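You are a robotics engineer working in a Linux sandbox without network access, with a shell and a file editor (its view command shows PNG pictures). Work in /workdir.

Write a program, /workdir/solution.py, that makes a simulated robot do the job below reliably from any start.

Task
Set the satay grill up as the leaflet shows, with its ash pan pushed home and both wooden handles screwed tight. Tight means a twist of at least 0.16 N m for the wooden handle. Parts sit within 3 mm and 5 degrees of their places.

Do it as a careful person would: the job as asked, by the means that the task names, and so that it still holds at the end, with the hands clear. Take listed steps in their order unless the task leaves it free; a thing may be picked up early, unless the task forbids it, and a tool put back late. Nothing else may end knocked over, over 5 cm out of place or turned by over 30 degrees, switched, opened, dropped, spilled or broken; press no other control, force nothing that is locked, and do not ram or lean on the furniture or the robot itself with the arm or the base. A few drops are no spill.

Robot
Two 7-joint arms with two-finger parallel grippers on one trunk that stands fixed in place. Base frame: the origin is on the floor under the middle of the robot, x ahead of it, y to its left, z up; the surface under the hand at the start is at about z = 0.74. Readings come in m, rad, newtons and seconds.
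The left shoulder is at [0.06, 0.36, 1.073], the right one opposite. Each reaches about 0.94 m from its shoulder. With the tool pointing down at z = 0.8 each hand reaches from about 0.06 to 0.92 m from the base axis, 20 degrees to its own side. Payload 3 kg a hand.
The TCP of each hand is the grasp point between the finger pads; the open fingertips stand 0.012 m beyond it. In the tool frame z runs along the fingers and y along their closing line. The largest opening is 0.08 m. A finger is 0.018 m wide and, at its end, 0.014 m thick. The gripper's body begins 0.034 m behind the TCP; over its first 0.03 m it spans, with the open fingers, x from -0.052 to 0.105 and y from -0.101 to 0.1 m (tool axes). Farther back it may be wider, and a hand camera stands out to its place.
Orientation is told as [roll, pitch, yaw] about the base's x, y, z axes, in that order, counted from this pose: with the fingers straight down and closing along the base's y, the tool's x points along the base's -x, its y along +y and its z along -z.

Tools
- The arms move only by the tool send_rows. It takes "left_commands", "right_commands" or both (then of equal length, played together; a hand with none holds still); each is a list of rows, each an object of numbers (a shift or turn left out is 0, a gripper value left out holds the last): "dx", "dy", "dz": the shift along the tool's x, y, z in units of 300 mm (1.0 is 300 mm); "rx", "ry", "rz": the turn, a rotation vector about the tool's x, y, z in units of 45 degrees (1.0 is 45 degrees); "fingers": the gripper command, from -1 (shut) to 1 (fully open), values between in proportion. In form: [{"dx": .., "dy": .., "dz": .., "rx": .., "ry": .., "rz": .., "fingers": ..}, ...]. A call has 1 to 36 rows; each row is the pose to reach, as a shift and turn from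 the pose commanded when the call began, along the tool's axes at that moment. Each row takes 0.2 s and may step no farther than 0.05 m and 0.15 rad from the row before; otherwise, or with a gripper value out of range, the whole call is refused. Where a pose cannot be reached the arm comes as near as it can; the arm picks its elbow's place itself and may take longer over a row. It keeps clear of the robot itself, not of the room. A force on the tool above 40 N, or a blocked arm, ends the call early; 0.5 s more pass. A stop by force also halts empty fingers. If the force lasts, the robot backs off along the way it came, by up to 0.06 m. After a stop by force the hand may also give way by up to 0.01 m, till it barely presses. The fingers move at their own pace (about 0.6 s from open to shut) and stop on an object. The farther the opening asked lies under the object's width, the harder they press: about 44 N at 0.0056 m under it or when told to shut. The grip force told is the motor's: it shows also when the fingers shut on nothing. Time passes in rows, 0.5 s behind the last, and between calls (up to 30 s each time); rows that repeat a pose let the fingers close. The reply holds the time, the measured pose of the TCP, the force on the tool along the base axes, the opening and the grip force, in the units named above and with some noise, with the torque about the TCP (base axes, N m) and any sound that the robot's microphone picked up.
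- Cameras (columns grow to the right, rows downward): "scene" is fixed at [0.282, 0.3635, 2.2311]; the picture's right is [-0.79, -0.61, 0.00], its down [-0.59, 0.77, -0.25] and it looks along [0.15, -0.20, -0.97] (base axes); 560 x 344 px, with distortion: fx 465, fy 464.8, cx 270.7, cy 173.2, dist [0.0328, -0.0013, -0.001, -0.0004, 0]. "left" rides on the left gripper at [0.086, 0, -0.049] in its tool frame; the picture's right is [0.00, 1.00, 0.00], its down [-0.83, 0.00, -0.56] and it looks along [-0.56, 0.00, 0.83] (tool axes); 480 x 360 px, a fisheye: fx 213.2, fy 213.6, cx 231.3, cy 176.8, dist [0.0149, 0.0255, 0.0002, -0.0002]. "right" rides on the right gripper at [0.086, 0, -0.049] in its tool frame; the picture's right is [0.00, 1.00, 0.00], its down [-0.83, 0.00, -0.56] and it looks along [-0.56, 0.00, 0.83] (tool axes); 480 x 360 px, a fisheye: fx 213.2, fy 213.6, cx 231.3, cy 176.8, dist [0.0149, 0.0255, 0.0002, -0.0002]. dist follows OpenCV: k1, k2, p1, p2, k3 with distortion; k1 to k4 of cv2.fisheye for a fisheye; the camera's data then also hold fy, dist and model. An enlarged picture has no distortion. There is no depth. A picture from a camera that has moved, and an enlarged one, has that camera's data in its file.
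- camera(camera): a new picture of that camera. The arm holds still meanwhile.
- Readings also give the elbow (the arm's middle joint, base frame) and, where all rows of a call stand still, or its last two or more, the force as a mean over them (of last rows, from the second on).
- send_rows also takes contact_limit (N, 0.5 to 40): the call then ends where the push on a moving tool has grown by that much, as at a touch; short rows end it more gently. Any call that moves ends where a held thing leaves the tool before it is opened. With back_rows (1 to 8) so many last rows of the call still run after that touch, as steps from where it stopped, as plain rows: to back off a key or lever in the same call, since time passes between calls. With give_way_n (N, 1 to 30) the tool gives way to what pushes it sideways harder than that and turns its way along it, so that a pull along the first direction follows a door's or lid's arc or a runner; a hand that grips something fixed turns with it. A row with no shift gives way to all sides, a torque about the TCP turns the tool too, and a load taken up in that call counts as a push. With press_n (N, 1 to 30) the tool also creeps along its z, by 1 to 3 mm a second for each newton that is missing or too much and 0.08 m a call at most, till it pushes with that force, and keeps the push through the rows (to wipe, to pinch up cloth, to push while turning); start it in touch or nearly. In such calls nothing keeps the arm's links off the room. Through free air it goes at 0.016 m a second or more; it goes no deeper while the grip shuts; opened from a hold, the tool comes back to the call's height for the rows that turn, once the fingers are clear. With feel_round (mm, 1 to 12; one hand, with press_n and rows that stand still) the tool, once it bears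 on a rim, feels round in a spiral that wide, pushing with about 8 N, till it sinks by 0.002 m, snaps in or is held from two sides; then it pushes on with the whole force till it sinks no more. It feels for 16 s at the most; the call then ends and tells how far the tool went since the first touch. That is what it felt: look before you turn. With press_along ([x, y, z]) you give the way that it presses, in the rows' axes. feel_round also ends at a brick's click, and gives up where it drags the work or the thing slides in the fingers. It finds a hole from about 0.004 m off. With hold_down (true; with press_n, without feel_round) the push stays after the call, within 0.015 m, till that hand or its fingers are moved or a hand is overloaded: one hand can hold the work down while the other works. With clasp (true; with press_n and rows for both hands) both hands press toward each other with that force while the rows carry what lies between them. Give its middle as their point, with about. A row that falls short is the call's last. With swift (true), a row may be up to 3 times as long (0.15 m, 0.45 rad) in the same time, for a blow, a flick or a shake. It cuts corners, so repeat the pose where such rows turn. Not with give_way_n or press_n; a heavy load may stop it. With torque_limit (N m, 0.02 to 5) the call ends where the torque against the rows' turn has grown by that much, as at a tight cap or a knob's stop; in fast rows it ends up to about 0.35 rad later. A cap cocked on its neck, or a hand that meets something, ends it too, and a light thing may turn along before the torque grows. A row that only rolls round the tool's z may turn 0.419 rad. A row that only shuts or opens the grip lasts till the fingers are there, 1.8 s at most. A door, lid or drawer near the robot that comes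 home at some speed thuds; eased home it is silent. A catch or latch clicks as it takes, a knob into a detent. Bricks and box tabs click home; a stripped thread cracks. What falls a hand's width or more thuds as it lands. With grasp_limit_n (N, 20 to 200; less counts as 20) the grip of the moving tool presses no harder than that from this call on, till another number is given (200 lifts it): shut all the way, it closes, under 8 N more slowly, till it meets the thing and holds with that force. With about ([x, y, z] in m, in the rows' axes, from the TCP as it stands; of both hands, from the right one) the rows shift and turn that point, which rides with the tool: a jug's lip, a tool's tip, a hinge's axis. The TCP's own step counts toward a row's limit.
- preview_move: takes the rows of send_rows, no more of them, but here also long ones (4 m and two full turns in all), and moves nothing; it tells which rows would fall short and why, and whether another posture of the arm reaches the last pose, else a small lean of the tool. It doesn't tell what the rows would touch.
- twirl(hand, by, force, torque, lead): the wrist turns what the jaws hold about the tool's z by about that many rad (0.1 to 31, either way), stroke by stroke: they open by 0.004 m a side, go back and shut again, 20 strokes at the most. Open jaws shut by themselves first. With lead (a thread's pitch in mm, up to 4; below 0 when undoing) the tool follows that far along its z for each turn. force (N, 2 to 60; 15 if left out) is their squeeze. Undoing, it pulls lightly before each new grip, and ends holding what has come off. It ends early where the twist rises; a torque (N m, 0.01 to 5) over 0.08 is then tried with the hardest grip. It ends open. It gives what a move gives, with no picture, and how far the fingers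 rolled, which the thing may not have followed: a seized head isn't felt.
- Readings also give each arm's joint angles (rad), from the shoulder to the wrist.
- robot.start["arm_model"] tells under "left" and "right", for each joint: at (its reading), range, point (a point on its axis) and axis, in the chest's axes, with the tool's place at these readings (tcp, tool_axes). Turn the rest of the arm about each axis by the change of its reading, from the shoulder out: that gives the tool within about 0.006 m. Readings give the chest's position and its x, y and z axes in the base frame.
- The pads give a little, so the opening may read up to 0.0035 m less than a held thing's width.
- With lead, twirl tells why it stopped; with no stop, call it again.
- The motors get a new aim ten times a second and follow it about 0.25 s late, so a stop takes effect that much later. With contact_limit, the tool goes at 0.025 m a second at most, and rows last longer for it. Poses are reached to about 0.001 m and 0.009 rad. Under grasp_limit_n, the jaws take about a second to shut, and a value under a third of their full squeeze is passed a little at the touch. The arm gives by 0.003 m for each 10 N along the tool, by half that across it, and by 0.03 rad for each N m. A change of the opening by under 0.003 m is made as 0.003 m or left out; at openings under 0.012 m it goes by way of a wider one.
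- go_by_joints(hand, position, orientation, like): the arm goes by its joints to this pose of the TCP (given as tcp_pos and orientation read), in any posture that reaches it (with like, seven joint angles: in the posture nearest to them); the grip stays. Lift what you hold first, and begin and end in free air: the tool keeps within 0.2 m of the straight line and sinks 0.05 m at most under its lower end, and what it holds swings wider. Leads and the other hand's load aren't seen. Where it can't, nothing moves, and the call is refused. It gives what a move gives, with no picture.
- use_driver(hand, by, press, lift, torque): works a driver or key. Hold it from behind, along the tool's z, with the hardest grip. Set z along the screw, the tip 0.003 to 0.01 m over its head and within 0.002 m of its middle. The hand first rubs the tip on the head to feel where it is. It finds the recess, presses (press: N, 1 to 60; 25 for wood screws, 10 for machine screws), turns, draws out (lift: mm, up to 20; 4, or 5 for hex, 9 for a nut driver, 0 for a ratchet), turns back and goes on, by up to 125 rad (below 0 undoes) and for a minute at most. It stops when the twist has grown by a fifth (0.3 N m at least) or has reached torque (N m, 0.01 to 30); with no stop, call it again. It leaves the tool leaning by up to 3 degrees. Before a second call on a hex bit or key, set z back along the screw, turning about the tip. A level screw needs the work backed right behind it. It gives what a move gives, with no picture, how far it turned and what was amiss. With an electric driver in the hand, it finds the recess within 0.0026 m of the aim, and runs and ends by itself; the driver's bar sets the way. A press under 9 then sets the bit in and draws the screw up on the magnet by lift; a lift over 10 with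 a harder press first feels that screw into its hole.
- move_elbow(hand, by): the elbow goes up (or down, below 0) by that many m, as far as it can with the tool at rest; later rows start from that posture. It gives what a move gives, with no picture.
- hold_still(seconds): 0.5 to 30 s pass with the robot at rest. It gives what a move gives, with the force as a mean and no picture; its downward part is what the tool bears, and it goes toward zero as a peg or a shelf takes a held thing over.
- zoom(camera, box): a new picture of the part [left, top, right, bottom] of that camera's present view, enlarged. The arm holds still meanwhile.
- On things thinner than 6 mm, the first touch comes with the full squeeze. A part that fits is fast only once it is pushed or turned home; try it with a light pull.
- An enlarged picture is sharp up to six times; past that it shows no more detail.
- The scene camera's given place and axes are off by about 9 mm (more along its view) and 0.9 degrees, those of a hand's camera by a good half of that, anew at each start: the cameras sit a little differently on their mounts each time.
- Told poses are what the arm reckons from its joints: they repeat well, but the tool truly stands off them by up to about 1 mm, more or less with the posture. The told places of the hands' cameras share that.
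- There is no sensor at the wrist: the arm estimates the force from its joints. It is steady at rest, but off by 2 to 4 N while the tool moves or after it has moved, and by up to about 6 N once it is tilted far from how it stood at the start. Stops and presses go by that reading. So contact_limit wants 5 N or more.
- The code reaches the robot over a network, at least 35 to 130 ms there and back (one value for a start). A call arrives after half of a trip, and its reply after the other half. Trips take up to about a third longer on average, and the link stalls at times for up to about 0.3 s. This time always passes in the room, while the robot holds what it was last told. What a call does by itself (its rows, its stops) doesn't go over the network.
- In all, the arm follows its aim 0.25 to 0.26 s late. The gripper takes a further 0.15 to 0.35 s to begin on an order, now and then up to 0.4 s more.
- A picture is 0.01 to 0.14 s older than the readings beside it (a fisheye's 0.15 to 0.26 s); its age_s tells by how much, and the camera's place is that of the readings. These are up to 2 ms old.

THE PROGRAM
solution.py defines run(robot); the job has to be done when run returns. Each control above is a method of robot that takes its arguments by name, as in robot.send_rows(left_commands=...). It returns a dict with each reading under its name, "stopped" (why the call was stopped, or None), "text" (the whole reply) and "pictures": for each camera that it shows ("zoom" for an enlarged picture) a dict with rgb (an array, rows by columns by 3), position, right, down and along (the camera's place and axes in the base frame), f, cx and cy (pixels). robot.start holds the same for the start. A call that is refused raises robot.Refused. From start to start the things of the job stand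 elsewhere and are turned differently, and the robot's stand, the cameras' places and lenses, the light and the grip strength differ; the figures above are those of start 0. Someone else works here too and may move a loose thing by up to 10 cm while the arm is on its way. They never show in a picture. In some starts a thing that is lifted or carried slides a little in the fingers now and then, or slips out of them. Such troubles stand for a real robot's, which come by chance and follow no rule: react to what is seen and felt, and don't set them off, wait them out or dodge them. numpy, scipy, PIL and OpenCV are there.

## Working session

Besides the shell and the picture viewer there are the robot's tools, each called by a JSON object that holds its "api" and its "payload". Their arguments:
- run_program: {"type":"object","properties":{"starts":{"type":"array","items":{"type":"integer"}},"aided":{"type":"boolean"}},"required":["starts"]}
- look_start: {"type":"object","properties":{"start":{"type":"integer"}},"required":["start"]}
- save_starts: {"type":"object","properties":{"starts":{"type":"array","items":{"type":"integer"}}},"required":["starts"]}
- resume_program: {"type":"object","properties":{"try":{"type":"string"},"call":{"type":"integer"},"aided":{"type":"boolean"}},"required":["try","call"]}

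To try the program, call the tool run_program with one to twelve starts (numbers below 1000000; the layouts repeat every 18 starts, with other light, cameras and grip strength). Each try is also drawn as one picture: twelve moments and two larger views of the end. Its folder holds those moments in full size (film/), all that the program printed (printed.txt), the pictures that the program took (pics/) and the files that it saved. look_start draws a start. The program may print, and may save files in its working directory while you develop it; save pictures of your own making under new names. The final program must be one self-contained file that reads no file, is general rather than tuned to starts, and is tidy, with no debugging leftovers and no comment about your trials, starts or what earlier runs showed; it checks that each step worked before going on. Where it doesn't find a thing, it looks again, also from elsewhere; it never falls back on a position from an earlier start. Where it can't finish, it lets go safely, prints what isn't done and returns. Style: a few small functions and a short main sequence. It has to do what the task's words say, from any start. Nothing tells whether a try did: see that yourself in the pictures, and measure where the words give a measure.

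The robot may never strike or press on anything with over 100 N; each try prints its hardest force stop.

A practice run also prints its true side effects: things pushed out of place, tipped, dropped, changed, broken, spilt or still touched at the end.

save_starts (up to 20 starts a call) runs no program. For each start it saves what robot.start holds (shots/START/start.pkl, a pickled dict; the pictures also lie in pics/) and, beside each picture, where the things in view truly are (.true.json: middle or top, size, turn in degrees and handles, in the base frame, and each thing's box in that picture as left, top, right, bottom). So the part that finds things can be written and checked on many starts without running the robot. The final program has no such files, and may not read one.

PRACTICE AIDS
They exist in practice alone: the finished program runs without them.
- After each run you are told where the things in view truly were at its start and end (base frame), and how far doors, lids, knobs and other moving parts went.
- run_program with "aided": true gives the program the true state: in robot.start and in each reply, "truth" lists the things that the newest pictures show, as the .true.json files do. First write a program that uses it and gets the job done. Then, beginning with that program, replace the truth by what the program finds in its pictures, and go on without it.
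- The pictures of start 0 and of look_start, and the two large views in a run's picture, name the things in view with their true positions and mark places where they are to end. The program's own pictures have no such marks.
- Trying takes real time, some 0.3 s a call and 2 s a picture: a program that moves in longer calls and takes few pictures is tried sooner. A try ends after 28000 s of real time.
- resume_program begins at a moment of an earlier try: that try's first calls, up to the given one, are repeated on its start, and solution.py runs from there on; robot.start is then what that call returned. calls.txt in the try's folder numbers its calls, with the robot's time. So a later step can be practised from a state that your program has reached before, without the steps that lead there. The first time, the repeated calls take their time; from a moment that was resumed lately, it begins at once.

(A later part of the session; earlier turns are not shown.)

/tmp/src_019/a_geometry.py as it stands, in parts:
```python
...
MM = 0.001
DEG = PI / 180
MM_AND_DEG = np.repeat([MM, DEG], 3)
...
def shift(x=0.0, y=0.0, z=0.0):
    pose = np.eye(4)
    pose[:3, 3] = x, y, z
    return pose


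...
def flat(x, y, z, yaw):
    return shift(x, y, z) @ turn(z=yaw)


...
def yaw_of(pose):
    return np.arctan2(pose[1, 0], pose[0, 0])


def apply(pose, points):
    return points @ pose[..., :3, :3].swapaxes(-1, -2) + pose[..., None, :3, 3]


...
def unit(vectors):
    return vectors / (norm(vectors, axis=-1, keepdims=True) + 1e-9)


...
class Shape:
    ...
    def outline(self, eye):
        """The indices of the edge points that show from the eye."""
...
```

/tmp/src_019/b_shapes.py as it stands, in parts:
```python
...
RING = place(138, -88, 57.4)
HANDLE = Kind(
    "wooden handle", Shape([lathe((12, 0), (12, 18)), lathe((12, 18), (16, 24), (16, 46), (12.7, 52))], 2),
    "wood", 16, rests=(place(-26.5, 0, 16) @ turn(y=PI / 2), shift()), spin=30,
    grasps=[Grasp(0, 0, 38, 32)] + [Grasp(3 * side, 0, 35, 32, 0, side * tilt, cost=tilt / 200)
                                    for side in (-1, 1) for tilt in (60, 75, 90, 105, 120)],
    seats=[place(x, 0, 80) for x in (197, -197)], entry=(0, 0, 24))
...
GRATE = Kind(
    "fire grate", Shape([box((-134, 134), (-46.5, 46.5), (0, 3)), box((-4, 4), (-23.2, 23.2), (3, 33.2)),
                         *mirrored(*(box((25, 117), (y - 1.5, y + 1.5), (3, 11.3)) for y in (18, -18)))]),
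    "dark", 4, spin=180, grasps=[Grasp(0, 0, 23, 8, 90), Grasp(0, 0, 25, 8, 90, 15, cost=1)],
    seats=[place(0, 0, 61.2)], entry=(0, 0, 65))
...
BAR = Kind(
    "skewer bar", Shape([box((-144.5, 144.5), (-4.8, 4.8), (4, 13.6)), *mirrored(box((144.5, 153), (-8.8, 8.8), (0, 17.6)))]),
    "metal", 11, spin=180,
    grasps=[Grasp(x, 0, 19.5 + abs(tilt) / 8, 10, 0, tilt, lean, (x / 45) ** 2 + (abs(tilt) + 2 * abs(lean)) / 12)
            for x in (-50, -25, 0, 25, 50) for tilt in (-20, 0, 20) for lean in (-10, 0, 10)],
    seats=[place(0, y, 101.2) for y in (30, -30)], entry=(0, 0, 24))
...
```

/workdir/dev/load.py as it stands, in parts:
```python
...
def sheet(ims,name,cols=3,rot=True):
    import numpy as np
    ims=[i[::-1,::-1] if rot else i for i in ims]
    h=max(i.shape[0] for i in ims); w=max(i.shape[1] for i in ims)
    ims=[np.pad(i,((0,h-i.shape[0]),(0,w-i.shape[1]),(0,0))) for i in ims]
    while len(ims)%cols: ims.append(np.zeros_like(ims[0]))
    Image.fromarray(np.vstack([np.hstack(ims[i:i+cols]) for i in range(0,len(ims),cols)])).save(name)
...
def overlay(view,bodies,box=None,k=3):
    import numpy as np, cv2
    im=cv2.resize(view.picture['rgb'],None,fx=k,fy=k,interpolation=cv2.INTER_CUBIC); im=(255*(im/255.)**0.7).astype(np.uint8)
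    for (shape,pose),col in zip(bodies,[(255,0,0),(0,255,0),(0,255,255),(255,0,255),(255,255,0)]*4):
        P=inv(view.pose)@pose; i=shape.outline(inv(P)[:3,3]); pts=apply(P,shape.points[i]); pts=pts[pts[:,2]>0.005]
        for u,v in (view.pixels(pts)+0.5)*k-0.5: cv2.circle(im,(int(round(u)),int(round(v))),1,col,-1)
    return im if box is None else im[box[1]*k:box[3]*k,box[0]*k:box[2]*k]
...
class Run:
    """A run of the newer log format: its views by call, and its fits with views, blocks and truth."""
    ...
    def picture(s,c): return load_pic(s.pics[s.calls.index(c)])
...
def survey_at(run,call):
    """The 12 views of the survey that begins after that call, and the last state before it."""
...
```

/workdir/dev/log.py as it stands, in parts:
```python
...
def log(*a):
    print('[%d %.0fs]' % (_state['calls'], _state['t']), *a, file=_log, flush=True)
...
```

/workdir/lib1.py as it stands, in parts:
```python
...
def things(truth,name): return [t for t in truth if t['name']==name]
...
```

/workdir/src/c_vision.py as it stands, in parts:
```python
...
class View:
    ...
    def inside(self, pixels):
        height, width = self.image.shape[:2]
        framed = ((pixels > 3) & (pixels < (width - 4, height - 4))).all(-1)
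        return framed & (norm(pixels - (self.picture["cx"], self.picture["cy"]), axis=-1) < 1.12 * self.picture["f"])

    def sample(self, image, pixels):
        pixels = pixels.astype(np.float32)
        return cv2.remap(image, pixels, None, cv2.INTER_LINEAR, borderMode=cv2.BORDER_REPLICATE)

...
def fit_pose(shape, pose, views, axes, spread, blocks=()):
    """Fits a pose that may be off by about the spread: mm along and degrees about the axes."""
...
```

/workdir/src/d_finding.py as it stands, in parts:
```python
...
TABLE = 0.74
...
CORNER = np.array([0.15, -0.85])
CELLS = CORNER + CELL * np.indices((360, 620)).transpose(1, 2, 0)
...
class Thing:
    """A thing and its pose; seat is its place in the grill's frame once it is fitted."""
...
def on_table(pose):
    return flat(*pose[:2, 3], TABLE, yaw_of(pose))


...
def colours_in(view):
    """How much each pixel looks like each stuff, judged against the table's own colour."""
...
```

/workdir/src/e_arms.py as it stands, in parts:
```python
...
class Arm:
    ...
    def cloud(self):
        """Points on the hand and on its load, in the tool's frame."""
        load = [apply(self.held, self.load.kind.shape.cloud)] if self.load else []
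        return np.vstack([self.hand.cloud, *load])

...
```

```bash
cd /workdir && cat dev/log.py dev/load.py /tmp/h.py lg.sh; ls /tmp/*.py; ls runs | tail -30; nproc; free -g
```

```text
# ======== development logging (not part of the final program)
import pickle, time, traceback, os
_log = open('log.txt', 'w'); _state = dict(calls=0, truth=[], t=0, world=None)
def log(*a):
    print('[%d %.0fs]' % (_state['calls'], _state['t']), *a, file=_log, flush=True)
def _r(v, n=1): return np.round(np.asarray(v, float), n).tolist()
def true_pose(t):
    n=t['name'].split()[-1]; P=flat(*t['centre'][:2],t['foot_top_z'][0],t['yaw']*DEG)
    if n=='grill': return n,GRILL,P@shift(y=0.0295)
    if n=='pan': return n,PAN,P@shift(y=-0.033)
    if n=='handle': return n,HANDLE,(flat(*t['centre'],t['yaw']*DEG)@turn(y=-PI/2) if t['tilt']>45 else flat(*t['centre'],0))@shift(z=-0.0265)
    if n=='block': return n,BLOCK,P@turn(z=PI/2)
    return n,dict(grate=GRATE,log=LOG,bar=BAR,shield=SHIELD,pot=POT,lid=LID).get(n),P
def _versus(shape, pose):
    c = apply(pose, shape.middle)[0]; best = None
    for t in _state['truth']:
        n, K, P = true_pose(t)
        if K is not None and K.shape is shape:
            tc = apply(P, shape.middle)[0] if K is GRILL else np.array(t['centre'])
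            if best is None or norm(c - tc) < norm(best[0]): best = (c - tc, t)
    return '' if best is None else 'err %s tilt %s/%.1f yaw %s/%.1f' % (_r(best[0] / MM), best[1]['tilt'], np.arccos(np.clip(pose[2, 2], -1, 1)) / DEG, best[1]['yaw'], yaw_of(pose) / DEG)
_call = Link.call
def call(self, control, **kw):
    _state['calls'] += 1
    r = _call(self, control, **kw)
    _state['t'] = r.get('t', _state['t'])
    if r.get('truth') and control in ('camera', 'zoom'): _state['truth'] = r['truth']
    extra = [l for l in r['text'].split('\n') if l and not l.startswith(('left_', 'right_', 't:', 'chest', 'truth', 'stopped')) and 'joints allow' not in l and control not in ('camera', 'zoom')]
    opts = {k: v for k, v in kw.items() if 'commands' not in k}
    if control == 'go_by_joints': opts = dict(before=_state.get(kw['hand']), after=r[kw['hand'] + '_joint angles']); extra.append('UNTWIST')
    for h in ('left', 'right'): _state[h] = r.get(h + '_joint angles', _state.get(h))
    if 'short by' in r['text']: extra.append(str([_state['left'], _state['right']]))
    if r.get('stopped') or extra:
        hands = [h for h in ('left', 'right') if h + '_commands' in kw or kw.get('hand') == h]
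        log('  ', control, opts, (r.get('stopped') or '')[:90], ' / '.join(extra)[:400], [(_r(r[h + '_contact_force']), r[h + '_opening']) for h in hands])
    return r
Link.call = call
_fit_pose = fit_pose
_names = {id(k.shape): k.name for k in LEAFLET_ORDER + [GRILL, BLOCK]}
def fit_pose(shape, pose, views, axes, spread, blocks=(), **kw):
    p, q = _fit_pose(shape, pose, views, axes, spread, blocks, **kw)
    if len(views) < 4:
        import sys
        f = sys._getframe(1); who = f.f_code.co_name if f.f_code.co_name != 'fit_resting' else f.f_back.f_code.co_name
        if who == 'fit_freely': who = f.f_back.f_code.co_name + ('' if spread[0] < 3 else '_wide')
        if who == '<genexpr>': who = 'refit_load' if spread[0] < 2 else 'wide'
        if who == 'fit_grill': who = 'own' if 'dist' in views[0].picture else 'side'
        log('   fit', who, _names[id(shape)], 'q %.2f' % q, 'chg', _r(twist_of(inv(axes) @ p @ inv(pose) @ axes) / MM_AND_DEG), _versus(shape, p))
        _state.setdefault('fits', []).append((_state['calls'], _names[id(shape)], pose, p, axes, spread, [v.pose for v in views], [v.hand[1] for v in views], [(_names.get(id(b), None) or round(2000 * abs(b.solids[0][:, 1]).min()), P) for b, P in blocks]))
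    return p, q
def dump(world):
    pickle.dump(dict(things=[(t.kind.name, t.pose, None if t.seat is None else [i for i, s in enumerate(t.kind.seats) if s is t.seat][0]) for t in world.things],
                     heaps=world.heaps.astype(np.uint16), top=world.top, arms=[(a.mount_error, a.table_tint) for a in world.arms]), open('state%03d.pkl' % _state['calls'], 'wb'))
def restore(world, path):
    d = pickle.load(open(path, 'rb')); K = {k.name: k for k in LEAFLET_ORDER + [GRILL, BLOCK]}
    world.things = [Thing(K[n], p, None if s is None else K[n].seats[s]) for n, p, s in d['things']]; world.heaps = d['heaps'].astype(float); world.top = d['top']
    for a, (m, t) in zip(world.arms, d['arms']): a.mount_error, a.table_tint = m, t
def _wrap(name):
    f = globals().get(name)
    if f is None: return
    def g(*a, **k):
        w = a[0] if isinstance(a[0], World) else None; t0 = time.process_time()
        if name == 'survey' and RESUME and not _state.get('resumed'):
            _state['resumed'] = True; restore(w, '/workdir/runs/%s/state%03d.pkl' % RESUME); _state['calls'] = RESUME[1]; return
        if name == 'pick':
            dump(w); m = a[1]; k_ = m.thing.kind
            log('PICK', k_.name, m.arm.name, 'grasp', [i for i, x in enumerate(k_.grasps) if x is m.grasp], 'from', _r(m.start[:3, 3], 3), 'to', _r(m.end[:3, 3], 3), 'seat' if m.seat is not None else 'spot', 'dq', [_r(x.reading('joint angles') - x.posture(x.pose).joints)[:3:2] for x in w.arms])
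        else: log(name.upper(), *[x.kind.name if isinstance(x, Thing) else x.name for x in a if isinstance(x, (Thing, Kind, Arm))])
        try: r = f(*a, **k)
        except Trouble as e:
            log('TROUBLE in', name, e); raise
        if name == 'survey':
            log('  found', [(t.kind.name.split()[-1], 'S' * (t.seat is not None)) for t in w.things], [_r(twist_of(x.mount_error) / MM_AND_DEG) for x in w.arms], 'cpu %.0f' % (time.process_time() - t0)); dump(w)
        return r
    globals()[name] = g
for _n in ('survey', 'pick', 'put_aside', 'fit_in', 'carry_grill', 'let_go', 'screw_tight', 'push_home', 'feel_onto_stud', 'inspect'): _wrap(_n)
_run = run
def run(robot):
    import socket; log('START', time.strftime('%H:%M:%S'), socket.gethostname(), os.cpu_count(), os.getcwd())
    try: _run(robot)
    except Exception:
        log(traceback.format_exc()); print(traceback.format_exc()[-150:])
    pickle.dump(_state.get('fits'), open('fits.pkl', 'wb')); log('END', time.strftime('%H:%M:%S'), 'cpu %.0f' % time.process_time())
import sys,pickle,time,glob; sys.path.insert(0,'/workdir')
def source(parts='abcdefgh'): return ''.join(open(f).read() for f in sorted(glob.glob('/workdir/src/[%s]_*.py'%parts)))
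def survey(s): return pickle.load(open(f'/workdir/runs/012_start{s}/survey.pkl' if s<9 else f'/workdir/runs/013_start{s+18}/survey.pkl','rb'))
from PIL import Image
def sheet(ims,name,cols=3,rot=True):
    import numpy as np
    ims=[i[::-1,::-1] if rot else i for i in ims]
    h=max(i.shape[0] for i in ims); w=max(i.shape[1] for i in ims)
    ims=[np.pad(i,((0,h-i.shape[0]),(0,w-i.shape[1]),(0,0))) for i in ims]
    while len(ims)%cols: ims.append(np.zeros_like(ims[0]))
    Image.fromarray(np.vstack([np.hstack(ims[i:i+cols]) for i in range(0,len(ims),cols)])).save(name)
def true_pose(t):
    n=t['name'].split()[-1]; P=flat(*t['centre'][:2],t['foot_top_z'][0],t['yaw']*DEG)
    if n=='grill': return n,GRILL,P@shift(y=0.0295)
    if n=='pan': return n,PAN,P@shift(y=-0.033)
    if n=='handle': return n,HANDLE,(flat(*t['centre'],t['yaw']*DEG)@turn(y=-PI/2) if t['tilt']>45 else flat(*t['centre'],0))@shift(z=-0.0265)
    if n=='block': return n,BLOCK,P@turn(z=PI/2)
    S=dict(grate=GRATE,log=LOG,bar=BAR,shield=SHIELD,pot=POT,lid=LID).get(n)
    return n,S,P
def all_truth(D):
    T={}
    for v in D:
        for t in v.get('truth') or []: T[(t['name'],tuple(t['centre']))]=t
    return [x for x in map(true_pose,T.values()) if x[1]]
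class FakeArm:
    def __init__(s,name): import numpy as np; s.name=name; s.side=1 if name=='left' else -1; s.mount_error=np.eye(4); s.hand=hand_shape(80); s.table_tint=None; s.mount=shift(0.086,0,-0.049)@turn(y=-0.597)@turn(z=PI/2); s.pose=np.eye(4)
def views_of(s,tags=('park',0,1,2,3,4)):
    A={n:FakeArm(n) for n in('left','right')}; D=[v for v in survey(s) if v['tag'] in tags]
    return [View(v['pic'],A[v['hand']]) for v in D],list(A.values()),all_truth([v for v in survey(s) if v['tag']!='leaflet'])
def world_of(s):
    W=World(None); d=pickle.load(open(f'/workdir/dev/world{s}.pkl','rb'))
    K={k.name:k for k in LEAFLET_ORDER+[GRILL,BLOCK]}
    W.things=[Thing(K[n],p) for n,p in d['things']]; W.heaps=d['heaps']; W.top=d['top']; return W
def draw_world(W,label=''):
    R=W.relief(); h=R.floors[0][::3,::3].astype(float); im=cv2.applyColorMap((np.sqrt(h/280)*255).clip(0,255).astype(np.uint8),cv2.COLORMAP_TURBO)[...,::-1].copy(); im[W.top==0]=40
    im=im[::-1,::-1][20:300,40:580].copy(); cv2.putText(im,str(label),(5,25),0,0.8,(255,255,255),2); return im
def load_pic(path):
    import json, numpy as np
    d=json.load(open(path.replace('.png','.json'))); d['rgb']=np.array(Image.open(path).convert('RGB')); return d
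def overlay(view,bodies,box=None,k=3):
    import numpy as np, cv2
    im=cv2.resize(view.picture['rgb'],None,fx=k,fy=k,interpolation=cv2.INTER_CUBIC); im=(255*(im/255.)**0.7).astype(np.uint8)
    for (shape,pose),col in zip(bodies,[(255,0,0),(0,255,0),(0,255,255),(255,0,255),(255,255,0)]*4):
        P=inv(view.pose)@pose; i=shape.outline(inv(P)[:3,3]); pts=apply(P,shape.points[i]); pts=pts[pts[:,2]>0.005]
        for u,v in (view.pixels(pts)+0.5)*k-0.5: cv2.circle(im,(int(round(u)),int(round(v))),1,col,-1)
    return im if box is None else im[box[1]*k:box[3]*k,box[0]*k:box[2]*k]
def run_views(run):
    """{call: View} for a run, with its calibration, and the fits that it made"""
    import numpy as np, os
    d=f'/workdir/runs/{run}'; calls=[int(l.split()[0]) for l in open(d+'/calls.txt') if l.split()[-1]=='camera']
    pics=[p for p in sorted(glob.glob(d+'/pics/*.png')) if not os.path.basename(p).startswith('000') and 'zoom' not in p]
    st=pickle.load(open(sorted(glob.glob(d+'/state*.pkl'))[0],'rb')); A={}
    for n,(m,t) in zip(('left','right'),st['arms']): A[n]=FakeArm(n); A[n].mount_error=m; A[n].table_tint=t
    class Lazy(dict):
        def __missing__(s,c):
            p=pics[calls.index(c)]; s[c]=View(load_pic(p),A[p.split('_')[-1][:-4]]); return s[c]
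    V=Lazy(); V.calls=calls
    return V,pickle.load(open(d+'/fits.pkl','rb'))
def run_fits(run):
    """views, and fits as dicts with the true centre"""
    import re, numpy as np
    V,F=run_views(run); K={k.name:k for k in LEAFLET_ORDER+[GRILL,BLOCK]}; out=[]
    L=[l for l in open(f'/workdir/runs/{run}/log.txt') if '    fit ' in l]; assert len(L)==len(F)
    for f,l in zip(F,L):
        m=re.search(r'err (\[.*?\]) tilt (\S+)/\S+ yaw (\S+)/',l); k=K[f[1]]
        out.append(dict(call=f[0],kind=k,init=f[2],pose=f[3],axes=f[4],spread=f[5],who=l.split()[3],n=len(f[6]),more=f[8:],
            true=None if not m else apply(f[3],k.shape.middle)[0]-np.array(eval(m[1]))*MM,tilt=m and float(m[2]),yaw=m and float(m[3])))
    return V,out
def recalibrate(run,V):
    G=pickle.load(open(sorted(glob.glob(f'/workdir/runs/{run}/state*.pkl'))[0],'rb'))['things'][0][1]
    W=[V[c] for c in V.calls[:12]]
    for v in W: v.hand=(hand_shape(80),v.tool)
    G,q,E=calibrate(W,G); G,q,E=max((G,q,E),calibrate(W,G),key=lambda r:r[1])
    for a,e in E.items(): a.mount_error=e
    return G

class Run:
    """A run of the newer log format: its views by call, and its fits with views, blocks and truth."""
    def __init__(s,run):
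        import re, os, numpy as np
        s.d=d=f'/workdir/runs/{run}'; s.K={k.name:k for k in LEAFLET_ORDER+[GRILL,BLOCK]}
        s.calls=[int(l.split()[0]) for l in open(d+'/calls.txt') if l.split()[-1] in('camera','zoom')]
        s.pics=[p for p in sorted(glob.glob(d+'/pics/*.png')) if not os.path.basename(p).startswith('000')]
        s.calls=s.calls[-len(s.pics):]
        F=pickle.load(open(d+'/fits.pkl','rb')) or []; L=[l for l in open(d+'/log.txt') if '    fit ' in l]; assert len(L)==len(F); s.fits=[]; s.cache={}
        for f,l in zip(F,L):
            m=re.search(r'err (\[.*?\]) tilt (\S+)/\S+ yaw (\S+)/',l); k=s.K[f[1]]
            s.fits.append(dict(call=f[0],kind=k,init=f[2],pose=f[3],axes=f[4],spread=f[5],who=l.split()[3],poses=f[6],tools=f[7],blocks=f[8],q=float(l.split(' q ')[1].split()[0]),
                true=None if not m else apply(f[3],k.shape.middle)[0]-np.array(eval(m[1]))*MM,tilt=m and float(m[2]),yaw=m and float(m[3])))
    def picture(s,c): return load_pic(s.pics[s.calls.index(c)])
    def blocks(s,f): return [(s.K[n].shape if isinstance(n,str) else hand_shape(n),P) for n,P in f['blocks']]
    def views(s,f):
        import numpy as np
        out=[]; i=s.calls.index(f['call'])
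        for P,T in zip(f['poses'],f['tools']):
            c=min(s.calls[max(0,i-1):i+1][::-1],key=lambda c:round(norm(np.array(s.picture(c)['position'])-(T@FakeArm('left').mount)[:3,3]),3))
            a=FakeArm('left'); v=View(s.picture(c),a); a.mount_error=inv(v.told)@P
            hands=[(n,B) for n,B in f['blocks'] if not isinstance(n,str) and norm(B[:3,3]-T[:3,3])<0.003]
            v.hand=(hand_shape(hands[0][0] if hands else f['kind'].grasps[0].opening//2*2 if f['kind'].grasps else 14),T); out.append(v)
        return out
    def at(s,call,who=None): return [f for f in s.fits if f['call']==call and who in(None,f['who'])][-1]

def first_views(run):
    R=Run(run); A={n:FakeArm(n) for n in('left','right')}
    V=[View(load_pic(p),A[p.split('_')[-1][:-4]]) for p in R.pics[:12]]
    st=pickle.load(open(sorted(glob.glob(R.d+'/state*.pkl'))[0],'rb'))
    return R,V,A,st

def fake_view(pic,arm):
    arm.pose=camera_pose(pic)@inv(arm.mount); return View(pic,arm)
def survey_at(run,call):
    """The 12 views of the survey that begins after that call, and the last state before it."""
    import os
    R=Run(run); A={n:FakeArm(n) for n in('left','right')}; S=sorted(glob.glob(R.d+'/state*.pkl'),key=lambda p:int(p.split('state')[-1][:-4]))
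    before=[p for p in S if int(p.split('state')[-1][:-4])<=call] or S[:1]; st=pickle.load(open(before[-1],'rb'))
    for n,(m,t) in zip(A,st['arms']): A[n].mount_error=m; A[n].table_tint=t
    i=[c>call for c in R.calls].index(True)
    V=[fake_view(load_pic(p),A[p.split('_')[-1][:-4]]) for p in R.pics[i:i+12]]
    return V,[Thing(R.K[n],p,None if k is None else R.K[n].seats[k]) for n,p,k in st['things']]
exec(open('/workdir/dev/load.py').read()); exec(source('abcdefg'))
np.set_printoptions(suppress=True,precision=2,linewidth=200)
#!/bin/bash
# lg.sh run [from-pattern] : compact log
f=/workdir/runs/$1/log.txt
if [ -n "$2" ]; then sed -n "/$2/,\$p" $f; else cat $f; fi | grep -v '^  ' | sed -e 's/the force on the tool changed by as much as was asked[^[]*/TOUCH /; s/-0\.0\b/0/g; s/\b0\.0\b/0/g; s/    / /; s/wooden //; s/, /,/g' | cut -c1-${3:-210}
/tmp/b1.py
/tmp/c1.py
/tmp/c2.py
/tmp/e1.py
/tmp/f1.py
/tmp/f2.py
/tmp/f3.py
/tmp/f4.py
/tmp/f5.py
/tmp/g1.py
/tmp/h.py
/tmp/j1.py
/tmp/j2.py
/tmp/k1.py
/tmp/k2.py
/tmp/k3.py
/tmp/k3lib.py
/tmp/k4.py
/tmp/k5.py
/tmp/k6.py
/tmp/l5.py
/tmp/n1.py
/tmp/o1.py
/tmp/o2.py
/tmp/p1.py
/tmp/p2.py
/tmp/r1.py
/tmp/r2.py
/tmp/r3.py
/tmp/r4.py
/tmp/r5.py
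/tmp/s1.py
/tmp/s2.py
/tmp/sl.py
/tmp/t1.py
/tmp/t10.py
/tmp/t2.py
/tmp/t3.py
/tmp/t4.py
/tmp/t5.py
/tmp/t6.py
/tmp/t7.py
/tmp/t8.py
/tmp/t9.py
/tmp/v.py
/tmp/v1.py
/tmp/z1.py
/tmp/z2.py
015_start9
016_start13
016_start14
017_start14
018_start37
018_start40
018_start41
018_start42
018_start43
018_start45
019_start54
019_start56
019_start57
019_start62
019_start64
019_start65
019_start66
019_start67
019_start68
019_start69
019_start70
019_start71
020_start57
020_start66
020_start69
020_start71
021_start62
021_start66
021_start69
022_start62
2
               total        used        free      shared  buff/cache   available
Mem:               3           0           3           0           0           3
Swap:              0           0           0
```

```bash
cd /workdir && cp -r src /tmp/src_022 && grep -n "SURVEY\|TROUBLE\|found" runs/019_start*/log.txt runs/018_start*/log.txt | cut -c1-170 | grep -v "\[0 0s\]\|found \[('grill', ''), ('grate', '')" | head -70
```

```text
runs/019_start54/log.txt:30:[74 250s] TROUBLE in pick the wooden handle is no longer where it was
runs/019_start54/log.txt:32:[78 256s] SURVEY
runs/019_start54/log.txt:34:[107 326s]   found [('grill', ''), ('handle', 'S'), ('grate', ''), ('pan', ''), ('log', ''), ('log', ''), ('pot', ''), ('lid', ''), ('handle',
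runs/019_start54/log.txt:42:[117 373s] TROUBLE in put_aside the right hand did not get where it was sent (stopped in row 10 (right hand): the held thing left the tool; th
runs/019_start54/log.txt:44:[121 378s] SURVEY
runs/019_start54/log.txt:45:[149 444s]   found [('grill', ''), ('handle', 'S'), ('grate', ''), ('pan', ''), ('log', ''), ('log', ''), ('pot', ''), ('lid', ''), ('handle',
runs/019_start54/log.txt:101:[237 696s] TROUBLE in fit_in the left hand did not get where it was sent (stopped in row 21 (left hand): the held thing left the tool; the co
runs/019_start54/log.txt:103:[241 700s] SURVEY
runs/019_start54/log.txt:106:[271 774s]   found [('grill', ''), ('handle', 'S'), ('pan', 'S'), ('handle', 'S'), ('log', ''), ('log', ''), ('pot', ''), ('lid', ''), ('bar'
runs/019_start54/log.txt:110:[279 820s] TROUBLE in carry_grill the hand met something on its way to the grill's wall
runs/019_start54/log.txt:112:[283 826s] SURVEY
runs/019_start54/log.txt:114:[314 904s]   found [('grill', ''), ('handle', 'S'), ('pan', 'S'), ('handle', 'S'), ('log', ''), ('log', ''), ('pot', ''), ('lid', ''), ('bar'
runs/019_start54/log.txt:119:[324 951s] TROUBLE in carry_grill the hand met something on its way to the grill's wall
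runs/019_start54/log.txt:121:[328 956s] SURVEY
runs/019_start54/log.txt:124:[360 1038s]   found [('grill', ''), ('handle', 'S'), ('pan', 'S'), ('handle', 'S'), ('log', ''), ('log', ''), ('pot', ''), ('lid', ''), ('bar
runs/019_start54/log.txt:128:[368 1084s] TROUBLE in carry_grill the hand met something on its way to the grill's wall
runs/019_start54/log.txt:130:[372 1089s] SURVEY
runs/019_start54/log.txt:133:[404 1172s]   found [('grill', ''), ('handle', 'S'), ('pan', 'S'), ('handle', 'S'), ('log', ''), ('log', ''), ('pot', ''), ('lid', ''), ('bar
runs/019_start54/log.txt:137:[414 1219s] TROUBLE in carry_grill the hand met something on its way to the grill's wall
runs/019_start57/log.txt:18:[75 180s] TROUBLE in pick the wooden handle is no longer where it was
runs/019_start57/log.txt:20:[79 185s] SURVEY
runs/019_start57/log.txt:27:[116 301s] TROUBLE in pick the wooden handle is no longer where it was
runs/019_start57/log.txt:29:[120 307s] SURVEY
runs/019_start57/log.txt:42:[165 435s] TROUBLE in put_aside the wooden handle could not be put down
runs/019_start57/log.txt:46:[173 450s] SURVEY
runs/019_start57/log.txt:65:[232 596s] TROUBLE in put_aside the right hand did not get where it was sent (stopped in row 3 (right hand): the force on the tool passed its 
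runs/019_start57/log.txt:77:[241 613s] SURVEY
runs/019_start57/log.txt:124:[293 749s] SURVEY
runs/019_start57/log.txt:148:[326 854s] SURVEY
runs/019_start62/log.txt:124:[256 651s] TROUBLE in pick the left hand did not get where it was sent (stopped in row 6 (left hand): the held thing left the tool; the comma
runs/019_start62/log.txt:126:[260 657s] SURVEY
runs/019_start62/log.txt:127:[288 724s]   found [('grill', ''), ('grate', 'S'), ('pan', 'S'), ('log', 'S'), ('handle', 'S'), ('handle', 'S'), ('log', ''), ('pot', ''), ('
runs/019_start64/log.txt:22:[66 160s] TROUBLE in put_aside the charcoal log could not be put down
runs/019_start64/log.txt:26:[76 175s] SURVEY
runs/019_start64/log.txt:76:[219 541s] TROUBLE in pick the right hand did not get where it was sent (stopped in row 6 (right hand): the held thing left the tool; the comm
runs/019_start64/log.txt:78:[223 547s] SURVEY
runs/019_start64/log.txt:82:[254 628s]   found [('grill', ''), ('handle', 'S'), ('grate', ''), ('pan', ''), ('log', ''), ('log', ''), ('pot', ''), ('lid', ''), ('handle',
runs/019_start64/log.txt:87:[270 691s] TROUBLE in carry_grill the grill could not be carried (stopped in row 31 (left hand): the held thing left the tool; the commanded p
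runs/019_start64/log.txt:89:[274 698s] SURVEY
runs/019_start64/log.txt:90:[304 771s] TROUBLE in survey the grill was not found
runs/019_start64/log.txt:92:[308 781s] SURVEY
runs/019_start64/log.txt:94:[335 844s] TROUBLE in survey the grill was not found
runs/019_start64/log.txt:96:[339 853s] SURVEY
runs/019_start64/log.txt:98:[366 916s] TROUBLE in survey the grill was not found
runs/019_start64/log.txt:100:[370 925s] SURVEY
runs/019_start64/log.txt:103:[398 995s] TROUBLE in survey the grill was not found
runs/019_start65/log.txt:39:[121 365s] TROUBLE in pick the right hand did not get where it was sent (stopped in row 2 (right hand): the arm was blocked (forearm on someth
runs/019_start65/log.txt:45:[125 370s] SURVEY
runs/019_start65/log.txt:63:[154 440s]   found [('grill', ''), ('handle', 'S'), ('grate', ''), ('pan', ''), ('log', ''), ('log', ''), ('pot', ''), ('lid', ''), ('handle',
runs/019_start65/log.txt:73:[162 483s] TROUBLE in pick the hand met something on its way to the wooden handle
runs/019_start65/log.txt:79:[166 490s] SURVEY
runs/019_start65/log.txt:97:[195 564s]   found [('grill', ''), ('handle', 'S'), ('grate', ''), ('pan', ''), ('log', ''), ('log', ''), ('pot', ''), ('lid', ''), ('handle',
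runs/019_start65/log.txt:106:[202 606s] TROUBLE in pick the hand met something on its way to the wooden handle
runs/019_start65/log.txt:112:[206 612s] SURVEY
runs/019_start65/log.txt:131:[236 689s]   found [('grill', ''), ('handle', 'S'), ('grate', ''), ('pan', ''), ('log', ''), ('log', ''), ('pot', ''), ('lid', ''), ('handle'
runs/019_start65/log.txt:139:[242 730s] TROUBLE in pick the hand met something on its way to the wooden handle
runs/019_start65/log.txt:145:[246 736s] SURVEY
runs/019_start65/log.txt:163:[275 810s]   found [('grill', ''), ('handle', 'S'), ('grate', ''), ('pan', ''), ('log', ''), ('log', ''), ('pot', ''), ('lid', ''), ('handle'
runs/019_start65/log.txt:280:[365 1057s] TROUBLE in pick the left hand did not get where it was sent (stopped in row 6 (left hand): the held thing left the tool; the comm
runs/019_start65/log.txt:286:[369 1063s] SURVEY
runs/019_start65/log.txt:305:[399 1137s]   found [('grill', ''), ('handle', 'S'), ('pan', 'S'), ('handle', 'S'), ('grate', ''), ('log', ''), ('log', ''), ('pot', ''), ('l
runs/019_start65/log.txt:347:[430 1211s] TROUBLE in pick the left hand did not get where it was sent (stopped in row 5 (left hand): the held thing left the tool; the comm
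runs/019_start65/log.txt:353:[434 1217s] SURVEY
runs/019_start65/log.txt:372:[464 1293s]   found [('grill', ''), ('handle', 'S'), ('pan', 'S'), ('handle', 'S'), ('grate', 'S'), ('log', ''), ('log', ''), ('pot', ''), ('
runs/019_start66/log.txt:62:[124 439s] TROUBLE in pick the ash pan is no longer where it was
runs/019_start66/log.txt:64:[128 445s] SURVEY
runs/019_start66/log.txt:65:[156 514s]   found [('grill', ''), ('handle', 'S'), ('handle', 'S'), ('grate', ''), ('pan', ''), ('log', ''), ('log', ''), ('pot', ''), ('lid'
runs/019_start68/log.txt:105:[182 520s] TROUBLE in fit_in the left hand did not get where it was sent (stopped in row 10 (left hand): the held thing left the tool; the co
runs/019_start68/log.txt:107:[186 524s] SURVEY
runs/019_start68/log.txt:108:[214 589s]   found [('grill', ''), ('grate', 'S'), ('pan', 'S'), ('handle', 'S'), ('handle', 'S'), ('log', ''), ('log', ''), ('pot', ''), ('l
```

```bash
cd /workdir && cat > /tmp/search.py <<'EOF'
@cache
def outlines(shape):
    """Directions all round a shape, and some of the edge points that show from each."""
    directions = Rotation.create_group("I").apply(unit(np.array([0.13, 0.31, 0.94])))
    shown = [shape.outline(shape.middle + 0.4 * direction) for direction in directions]
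    return directions, np.array([some[np.linspace(0, len(some) - 1, 48).astype(int)] for some in shown])


class Clues:
    """What a view shows apart from the known things: edges and colours, and how far it is free."""

    def __init__(self, view, colours, things):
        self.view, self.colours = view, colours
        self.free = np.where(view.inside(np.indices(view.image.shape[1::-1]).T), 9, 0).astype(np.float32)
        unknown, bodies = np.ones_like(self.free), [view.hand] + [thing.body for thing in things]
        for shape, pose in bodies:
            self.free = np.minimum(self.free, depths(view, shape, pose, 3.5 * MM))
        for shape, pose in bodies:
            placed = inv(view.pose) @ pose
            shown = shape.outline(inv(placed)[:3, 3])
            ends = apply(placed, shape.points[shown] + 2 * MM * np.array([-1, 1])[:, None, None] * shape.tangents[shown])
            pixels = view.pixels(ends)
            seen = norm(ends[0], axis=1) < view.sample(self.free, pixels[:1])[0] + 0.015 if len(shown) else []
            cv2.polylines(unknown, pixels.swapaxes(0, 1)[seen].round().astype(np.int32), False, 0, 3)
        light = np.log(view.image)
        squares = ((cv2.Sobel(light, -1, 1, 0) + 1j * cv2.Sobel(light, -1, 0, 1)) ** 2).sum(2) / (4 * view.grain) ** 2
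        edges = unknown * squares / (abs(squares) + 14)
        self.edges = np.dstack([edges.real, edges.imag]).astype(np.float32)

    def match(self, kind, poses, blur):
        """How well the view agrees with a thing at each of the poses."""
        view, shape, placed = self.view, kind.shape, (inv(self.view.pose) @ poses).astype(np.float32)
        directions, shown = outlines(shape)
        shown = shown[((inv(placed)[:, :3, 3] - shape.middle) @ directions.T).argmax(1)]
        points, ahead = (apply(placed, p.astype(np.float32)[shown]) for p in (shape.points, shape.points + MM * shape.tangents))
        pixels = view.pixels(points)
        x, y = unit(view.pixels(ahead) - pixels).T
        layers = np.dstack([cv2.GaussianBlur(self.edges, (0, 0), blur), self.free, self.colours[kind.colour]])
        a, b, free, _ = view.sample(layers, pixels).T
        stuff = view.sample(self.colours[kind.colour], 0.7 * pixels + 0.3 * pixels.mean(1, keepdims=True)).T
        seen = norm(points, axis=2).T < free + 8 * MM
        return (seen * (a * (y * y - x * x) - 2 * b * x * y)).mean(0) * (0.1 + (seen * stuff).sum(0) / (seen.sum(0) + 1)) 


def depths(view, shape, pose, reach):
    points, image = apply(inv(view.pose) @ pose, shape.cloud), np.full(view.image.shape[:2], 9, np.float32)
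    points = points[points[:, 2] > 0.025]
    points = points[np.argsort(-norm(points, axis=1))]
    for (u, v), depth in zip(view.pixels(points).round().astype(int), norm(points, axis=1)):
        cv2.circle(image, (u, v), round(reach * view.picture["f"] / depth), depth, -1)
    return image


def scatter(poses, middle, random, millimetres, tilt, yaw):
    """Each pose shifted and turned about the thing's middle at random, by about that much."""
    moved, centres = poses.copy(), apply(poses, middle)[:, 0]
    noise = random.normal(size=(len(poses), 6)) * np.c_[millimetres, millimetres, millimetres, tilt, tilt, yaw] * MM_AND_DEG
    turns = Rotation.from_rotvec(noise[:, 3:] * (0, 0, 1)) * Rotation.from_rotvec(noise[:, 3:] * (1, 1, 0))
    moved[:, :3, :3] = turns.as_matrix() @ poses[:, :3, :3]
    moved[:, :3, 3] = centres + noise[:, :3] - moved[:, :3, :3] @ middle
    return moved


def dropped(shape, poses, heights):
    points = apply(poses.astype(np.float32), shape.cloud[np.linspace(0, len(shape.cloud) - 1, 200).astype(int)].astype(np.float32))
    cells = ((points[..., :2] - CORNER) / MM).astype(int)
    under = heights.take(np.ravel_multi_index(cells.T, heights.shape, mode="clip")).T
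    poses[:, 2, 3] += (TABLE + under * MM - points[..., 2]).max(1)
    return poses


def search(kind, hint, clues, heights, seed=0, verbose=None):
    random, shape, count = np.random.default_rng(seed), kind.shape, 30000
    clues = sorted(clues, key=lambda clue: norm(clue.view.pose[:2, 3] - hint[:2, 3]))[:6]
    def rate(poses, blur):
        return sum(clue.match(kind, poses, blur) for clue in clues) / len(clues)
    starts = np.array([hint] + [on_table(hint) @ rest for rest in kind.rests])
    starts[:, :3, 3] += apply(hint, shape.middle)[0] - apply(starts, shape.middle)[:, 0]
    poses = starts[random.integers(len(starts), size=count)]
    sizes = np.exp(random.uniform(np.log([8, 1, 3]), np.log([120, 90, 120]), (count, 3))).T
    poses = dropped(shape, scatter(poses, shape.middle, random, *sizes), heights)
    scores = rate(poses, 3)
    for keep, young, size, blur in [(400, 25, 7, 3), (200, 40, 5, 2.5), (100, 60, 4, 2), (50, 100, 3, 1.5), (20, 150, 2, 1), (10, 200, 1.2, 1)]:
        poses = poses[np.argsort(-scores)[:keep]]
        if verbose: verbose(poses, np.sort(scores)[::-1][:keep])
        sizes = np.tile(np.linspace(0, 1.5 * size, young), keep)
        angles = sizes * MM / shape.radius / DEG
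        tries = scatter(poses.repeat(young, 0), shape.middle, random, sizes, angles, angles)
        scores = rate(tries, blur).reshape(keep, young)
        poses, scores = tries.reshape(keep, young, 4, 4)[np.arange(keep), scores.argmax(1)], scores.max(1)
    order = np.argsort(-scores)
    return poses[order], scores[order]
EOF
sed -n 95,108p runs/019_start54/log.txt | cut -c1-250; grep -n "SURVEY\|TROUBLE\|PICK" runs/019_start71/log.txt | cut -c1-200 | tail -12; ls runs/019_start54 | head -30; cat /tmp/f1.py
```

```text
[228 682s]    fit refit fire grate q 0.65 chg [0.5, -0.1, 0.0, 0.0, 0.0, -0.0] err [0.8, -0.5, -0.4] tilt 0/0.0 yaw 1.0/1.5
[232 686s]    fit refit fire grate q 0.62 chg [0.0, 0.2, 0.0, 0.0, 0.0, -0.0] err [0.9, -0.3, -0.4] tilt 0/0.0 yaw 1.0/1.5
[236 691s]    fit refit_load fire grate q 0.14 chg [-0.6, -0.2, -0.3, -0.0, -0.1, 0.0] err [0.2, 0.1, 19.0] tilt 0/0.2 yaw 2.0/1.6
[236 691s]    fit wide fire grate q 0.76 chg [0.7, -0.0, 18.1, -0.1, -0.1, -0.1] err [0.1, -1.2, 0.6] tilt 0/0.1 yaw 2.0/1.7
[236 691s] FIT_IN
[237 696s]    send_rows {} stopped in row 21 (left hand): the held thing left the tool; the commanded pose is now the  [([-0.7, 1.6, -0.2], 0.0)]
[237 696s] TROUBLE in fit_in the left hand did not get where it was sent (stopped in row 21 (left hand): the held thing left the tool; the commanded pose is now the measured one)
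[237 696s] LET_GO
[241 700s] SURVEY
[256 739s]    go_by_joints {'before': [-1.772, -0.853, 0.901, 2.484, 0.937, 1.552, -2.239], 'after': [-0.628, -0.49, -0.024, 2.557, 0.38, 1.115, -1.772]}  UNTWIST [([0.3, 1.5, 0.8], 0.0799)]
[270 774s]    go_by_joints {'before': [-2.449, 1.203, 2.185, 2.684, -0.656, 1.208, -0.677], 'after': [-0.363, -0.684, -0.038, 2.714, 0.358, 1.056, -1.513]}  UNTWIST [([2.5, 0.9, -0.1], 0.0796)]
[271 774s]   found [('grill', ''), ('handle', 'S'), ('pan', 'S'), ('handle', 'S'), ('log', ''), ('log', ''), ('pot', ''), ('lid', ''), ('bar', ''), ('bar', ''), ('block', ''), ('shield', '')] [[4.9, -2.8, -3.7, -0.2, 0.4, -0.1], [-2.5, 5.8, -0.3, 0.1
[271 774s] CARRY_GRILL
[277 817s]    fit refit grill q 0.54 chg [-0.4, 0.6, 0.0, -0.0, 0.0, 0.0] err [0.2, 0.9, 0.0] tilt 0/0.0 yaw -90.0/-90.2
78:[164 515s] PICK fire grate left grasp [0] from [0.508, 0.521, 0.74] to [0.541, 0.17, 0.801] seat dq [[-0.6, 0.6], [-0.3, 0.3]]
97:[188 558s] PICK charcoal log left grasp [4] from [0.408, 0.369, 0.74] to [0.543, 0.24, 0.805] seat dq [[-1.9, 1.9], [0.3, -0.3]]
116:[211 590s] PICK charcoal log left grasp [3] from [0.47, 0.401, 0.74] to [0.543, 0.098, 0.805] seat dq [[-2.0, 2.0], [0.3, -0.3]]
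134:[235 621s] PICK skewer bar right grasp [22] from [0.361, -0.27, 0.74] to [0.514, 0.17, 0.841] seat dq [[-0.9, 0.9], [0.3, -0.3]]
156:[264 664s] PICK skewer bar right grasp [1] from [0.557, -0.072, 0.74] to [0.571, 0.17, 0.841] seat dq [[-0.5, 0.5], [-0.3, 0.4]]
163:[276 685s] TROUBLE in fit_in the right hand did not get where it was sent (stopped in row 22 (right hand): the held thing left the tool; the commanded pose is now the measured one)
165:[280 689s] SURVEY
169:[313 784s] SURVEY
173:[344 872s] SURVEY
178:[376 968s] SURVEY
182:[407 1060s] SURVEY
187:[439 1155s] SURVEY
calls.txt
film
film.png
fits.pkl
log.txt
pics
printed.txt
solution.py
state028.pkl
state046.pkl
state071.pkl
state107.pkl
state149.pkl
state168.pkl
state202.pkl
state224.pkl
state271.pkl
state314.pkl
state360.pkl
state404.pkl
exec(open('/tmp/h.py').read())
T={}
for run in sorted(glob.glob('runs/01[89]_*'))[int(sys.argv[1])::2]:
    V,things=survey_at(run[5:],0); O=Overview(V); known=things[:1]; O.strike(known[0]); out=[]
    for kind in [k for k in SEARCH_ORDER for _ in k.seats]+[BLOCK]:
        found=[]
        for pose,score in O.guesses(kind,3):
            for guess in (pose,reversed_end_for_end(kind,pose))[:1+(kind.period_on(pose)==360)]:
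                f,q=fit_resting(kind,guess,V,known); found.append((q*score**.5,q,f))
        r,q,f=max(found,key=lambda i:i[0]); known.append(Thing(kind,f)); O.strike(known[-1]); out.append('%s %.0f/%.0f'%(kind.name.split()[-1][:3],q*100,r*100))
    print(run[-2:],*out,flush=True)
```

```bash
cd /workdir && for f in runs/01[5-9]_*/log.txt runs/020*/log.txt; do python - "$f" <<'EOF'
import sys,re
L=open(sys.argv[1]).read().split('\n'); last=None
for i,l in enumerate(L):
    if ' PICK ' in l: last=l
    m=re.search(r'fit wide (.*?) q (\S+) chg (\[.*?\])',l)
    if m and float(m[2])>0.4:
        c=eval(m[3]); p=re.search(r' q (\S+)',L[i-1])
        if (max(map(abs,c[:3]))>3.5 or max(map(abs,c[3:]))>5) and float(m[2])>float(p[1])+0.05: print(sys.argv[1][5:16],'SLIDE',l.split()[0],m[1],m[2],c)
    if 'left the tool' in l and 'TROUBLE' not in l: print(sys.argv[1][5:16],'DROP ',l.split()[0],last.split('PICK')[1][:22],re.search(r'row \d+',l)[0], L[i+1].split()[4] if 'TROUBLE' in L[i+1] else '')
EOF
done
```

```text
015_start0/ DROP  [145  fire grate left grasp row 21 let_go
015_start0/ DROP  <run_path>.Trouble:  fire grate left grasp row 21 
015_start9/ DROP  [115  ash pan right grasp [ row 9 fit_in
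018_start40 DROP  [83  wooden handle left gr row 4 fit_in
018_start40 DROP  [472  skewer bar left grasp row 6 pick
018_start42 SLIDE [42 wooden handle 0.50 [-6.6, 0.3, 2.6, 0.0, -0.3, 0.0]
018_start42 DROP  [195  charcoal log left gra row 5 fit_in
018_start43 DROP  [425  wind shield left gras row 18 
018_start45 SLIDE [360 wind shield 0.87 [-5.2, -0.1, -0.7, 0.1, -5.1, 0.1]
019_start54 DROP  [117  wooden handle right g row 10 put_aside
019_start54 SLIDE [236 fire grate 0.76 [0.7, -0.0, 18.1, -0.1, -0.1, -0.1]
019_start54 DROP  [237  fire grate left grasp row 21 fit_in
019_start57 SLIDE [161 wooden handle 0.46 [-6.2, -0.5, 2.5, 0.0, 7.7, 0.0]
019_start57 SLIDE [212 skewer bar 0.97 [-0.4, 1.0, 3.8, -0.1, -4.8, -0.0]
019_start57 SLIDE [229 wooden handle 0.88 [-5.3, -0.9, 3.1, 0.0, 2.9, -0.1]
019_start57 SLIDE [231 wooden handle 0.42 [8.0, 0.2, 0.1, -0.0, 3.3, -0.0]
019_start57 SLIDE [235 wooden handle 0.47 [-5.4, 0.2, 5.0, -0.0, 10.7, 0.0]
019_start62 DROP  [256  charcoal log left gra row 6 pick
019_start64 DROP  [219  wooden handle right g row 6 pick
019_start64 DROP  [269  wooden handle right g row 31 
019_start65 DROP  [365  fire grate left grasp row 6 pick
019_start65 DROP  [430  charcoal log left gra row 5 pick
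019_start68 DROP  [182  charcoal log left gra row 10 fit_in
019_start68 SLIDE [271 skewer bar 0.95 [1.3, -0.6, 4.4, 0.0, -1.8, 0.0]
019_start68 SLIDE [299 skewer bar 0.96 [-0.1, -0.5, 3.7, 0.0, -2.1, 0.1]
019_start68 DROP  [413  pot lid right grasp [ row 24 fit_in
019_start70 DROP  [202  charcoal log left gra row 6 pick
019_start71 DROP  [276  skewer bar right gras row 22 fit_in
```

```bash
cd /workdir && cat > /tmp/ts1.py <<'EOF'
exec(open('/tmp/h.py').read()); exec(open('/tmp/search.py').read())
import pickle,os
def heights_of(things):
    h=np.zeros(3*np.array(CELLS.shape[:2]),np.uint16)
    for solid in sorted([apply(t.pose,s) for t in things for s in t.kind.shape.solids],key=lambda s:s[:,2].max()):
        cv2.fillConvexPoly(h,cv2.convexHull(((solid[:,:2]-CORNER)/MM).round().astype(np.int32)[:,::-1]),round((solid[:,2].max()-TABLE)/MM))
    return h
def after(run,call):
    R=Run(run); S=sorted(glob.glob(R.d+'/state*.pkl'),key=lambda p:int(p.split('state')[-1][:-4])); st=pickle.load(open([p for p in S if int(p.split('state')[-1][:-4])>call][0],'rb'))
    return [Thing(R.K[n],p,None if k is None else R.K[n].seats[k]) for n,p,k in st['things']]
ims=[]
for run,call,kind,hint in [('019_start54',241,GRATE,flat(0.55,0.15,0.88,-1.2)),('019_start71',280,BAR,flat(0.57,0.12,0.88,-1.1)),('019_start57',79,HANDLE,None)]:
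    V,_=survey_at(run,call); things=after(run,call); G=things[0].pose
    if hint is None: hint=G@RING@shift(0.02,0.02)
    else: hint=flat(G[0,3]+0.02,G[1,3]-0.04,0.88,yaw_of(G)+0.4)
    t=time.time(); C=[Clues(v,colours_in(v),things) for v in V]; t1=time.time()
    P,S=search(kind,hint,C,heights_of(things)); print(run,'time %.1f %.1f'%(t1-t,time.time()-t1))
    near_views=sorted(V,key=lambda v:norm(v.pose[:2,3]-P[0][:2,3]))[:6]; res=[]
    for p,s in zip(P[:5],S):
        d=2*MM/kind.shape.radius/DEG
        f,q=fit_pose(kind.shape,p,near_views,p@shift(*kind.shape.middle),(2,2,2,min(4,d*3),d,d*(kind.spin>30)),[x.body for x in things]); res.append((q,f))
        print('  %.3f q %.2f'%(s,q),apply(f,kind.shape.middle)[0]*1000,'tilt %.0f yaw %.0f'%(np.degrees(np.arccos(f[2,2])),np.degrees(yaw_of(f))))
    f=max(res,key=lambda r:r[0])[1]
    for v in near_views[:2]: ims.append(overlay(v,[(kind.shape,f)],k=2)[60:660,130:830])
sheet(ims,'/tmp/a.png',cols=2,rot=False)
EOF
python /tmp/ts1.py
```

```text
Traceback (most recent call last):
  File "/tmp/ts1.py", line 16, in <module>
    t=time.time(); C=[Clues(v,colours_in(v),things) for v in V]; t1=time.time()
                      ~~~~~^^^^^^^^^^^^^^^^^^^^^^^^
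  File "<string>", line 24, in __init__
cv2.error: OpenCV(4.12.0) :-1: error: (-5:Bad argument) in function 'polylines'
> Overload resolution failed:
>  - Layout of the output array img is incompatible with cv::Mat
>  - Expected Ptr<cv::UMat> for argument 'img'
```

```bash
cd /workdir && sed -i 's/9, 0).astype(np.float32)$/9, 0).astype(np.float32, order="C")/; s/pixels.swapaxes(0, 1)\[seen\].round().astype(np.int32)/pixels.swapaxes(0, 1)[seen].round().astype(np.int32, order="C")/' /tmp/search.py && python /tmp/ts1.py
```

```text
Traceback (most recent call last):
  File "/tmp/ts1.py", line 17, in <module>
    P,S=search(kind,hint,C,heights_of(things)); print(run,'time %.1f %.1f'%(t1-t,time.time()-t1))
        ~~~~~~^^^^^^^^^^^^^^^^^^^^^^^^^^^^^^^^
  File "<string>", line 81, in search
  File "<string>", line 56, in scatter
  File "<string>", line 63, in apply
numpy._core._exceptions._ArrayMemoryError: Unable to allocate 20.1 GiB for an array with shape (30000, 30000, 3) and data type float64
```

```bash
cd /workdir && sed -i 's/    return points @ pose\[..., :3, :3\].swapaxes(-1, -2)/    return np.atleast_2d(points) @ pose[..., :3, :3].swapaxes(-1, -2)/' src/a_geometry.py && python /tmp/ts1.py
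```

```text
019_start54 time 0.9 7.7
  0.339 q 0.75 [713.48 127.06 869.57] tilt 3 yaw -82
  0.338 q 0.75 [713.49 127.06 869.57] tilt 3 yaw -82
  0.338 q 0.75 [713.48 127.05 869.57] tilt 3 yaw -82
  0.335 q 0.75 [713.48 127.04 869.57] tilt 3 yaw -82
  0.334 q 0.74 [713.47 127.06 869.57] tilt 3 yaw -82
019_start71 time 1.0 7.3
  0.359 q 0.54 [801.68 143.16 748.45] tilt 20 yaw -91
  0.323 q 0.49 [801.66 184.1  749.84] tilt 9 yaw -86
  0.299 q 0.81 [559.45 160.07 854.56] tilt 87 yaw -61
  0.299 q 0.81 [559.27 160.43 854.58] tilt 4 yaw -61
  0.297 q 0.81 [559.34 160.33 854.57] tilt 4 yaw -61
019_start57 time 0.9 6.4
  0.276 q 0.75 [580.82 -84.08 821.94] tilt 1 yaw -50
  0.273 q 0.75 [580.76 -84.05 822.03] tilt 1 yaw -54
  0.272 q 0.75 [580.79 -84.12 822.01] tilt 1 yaw -51
  0.270 q 0.74 [580.75 -84.14 821.94] tilt 1 yaw -101
  0.270 q 0.75 [580.78 -84.1  821.91] tilt 1 yaw 125
```

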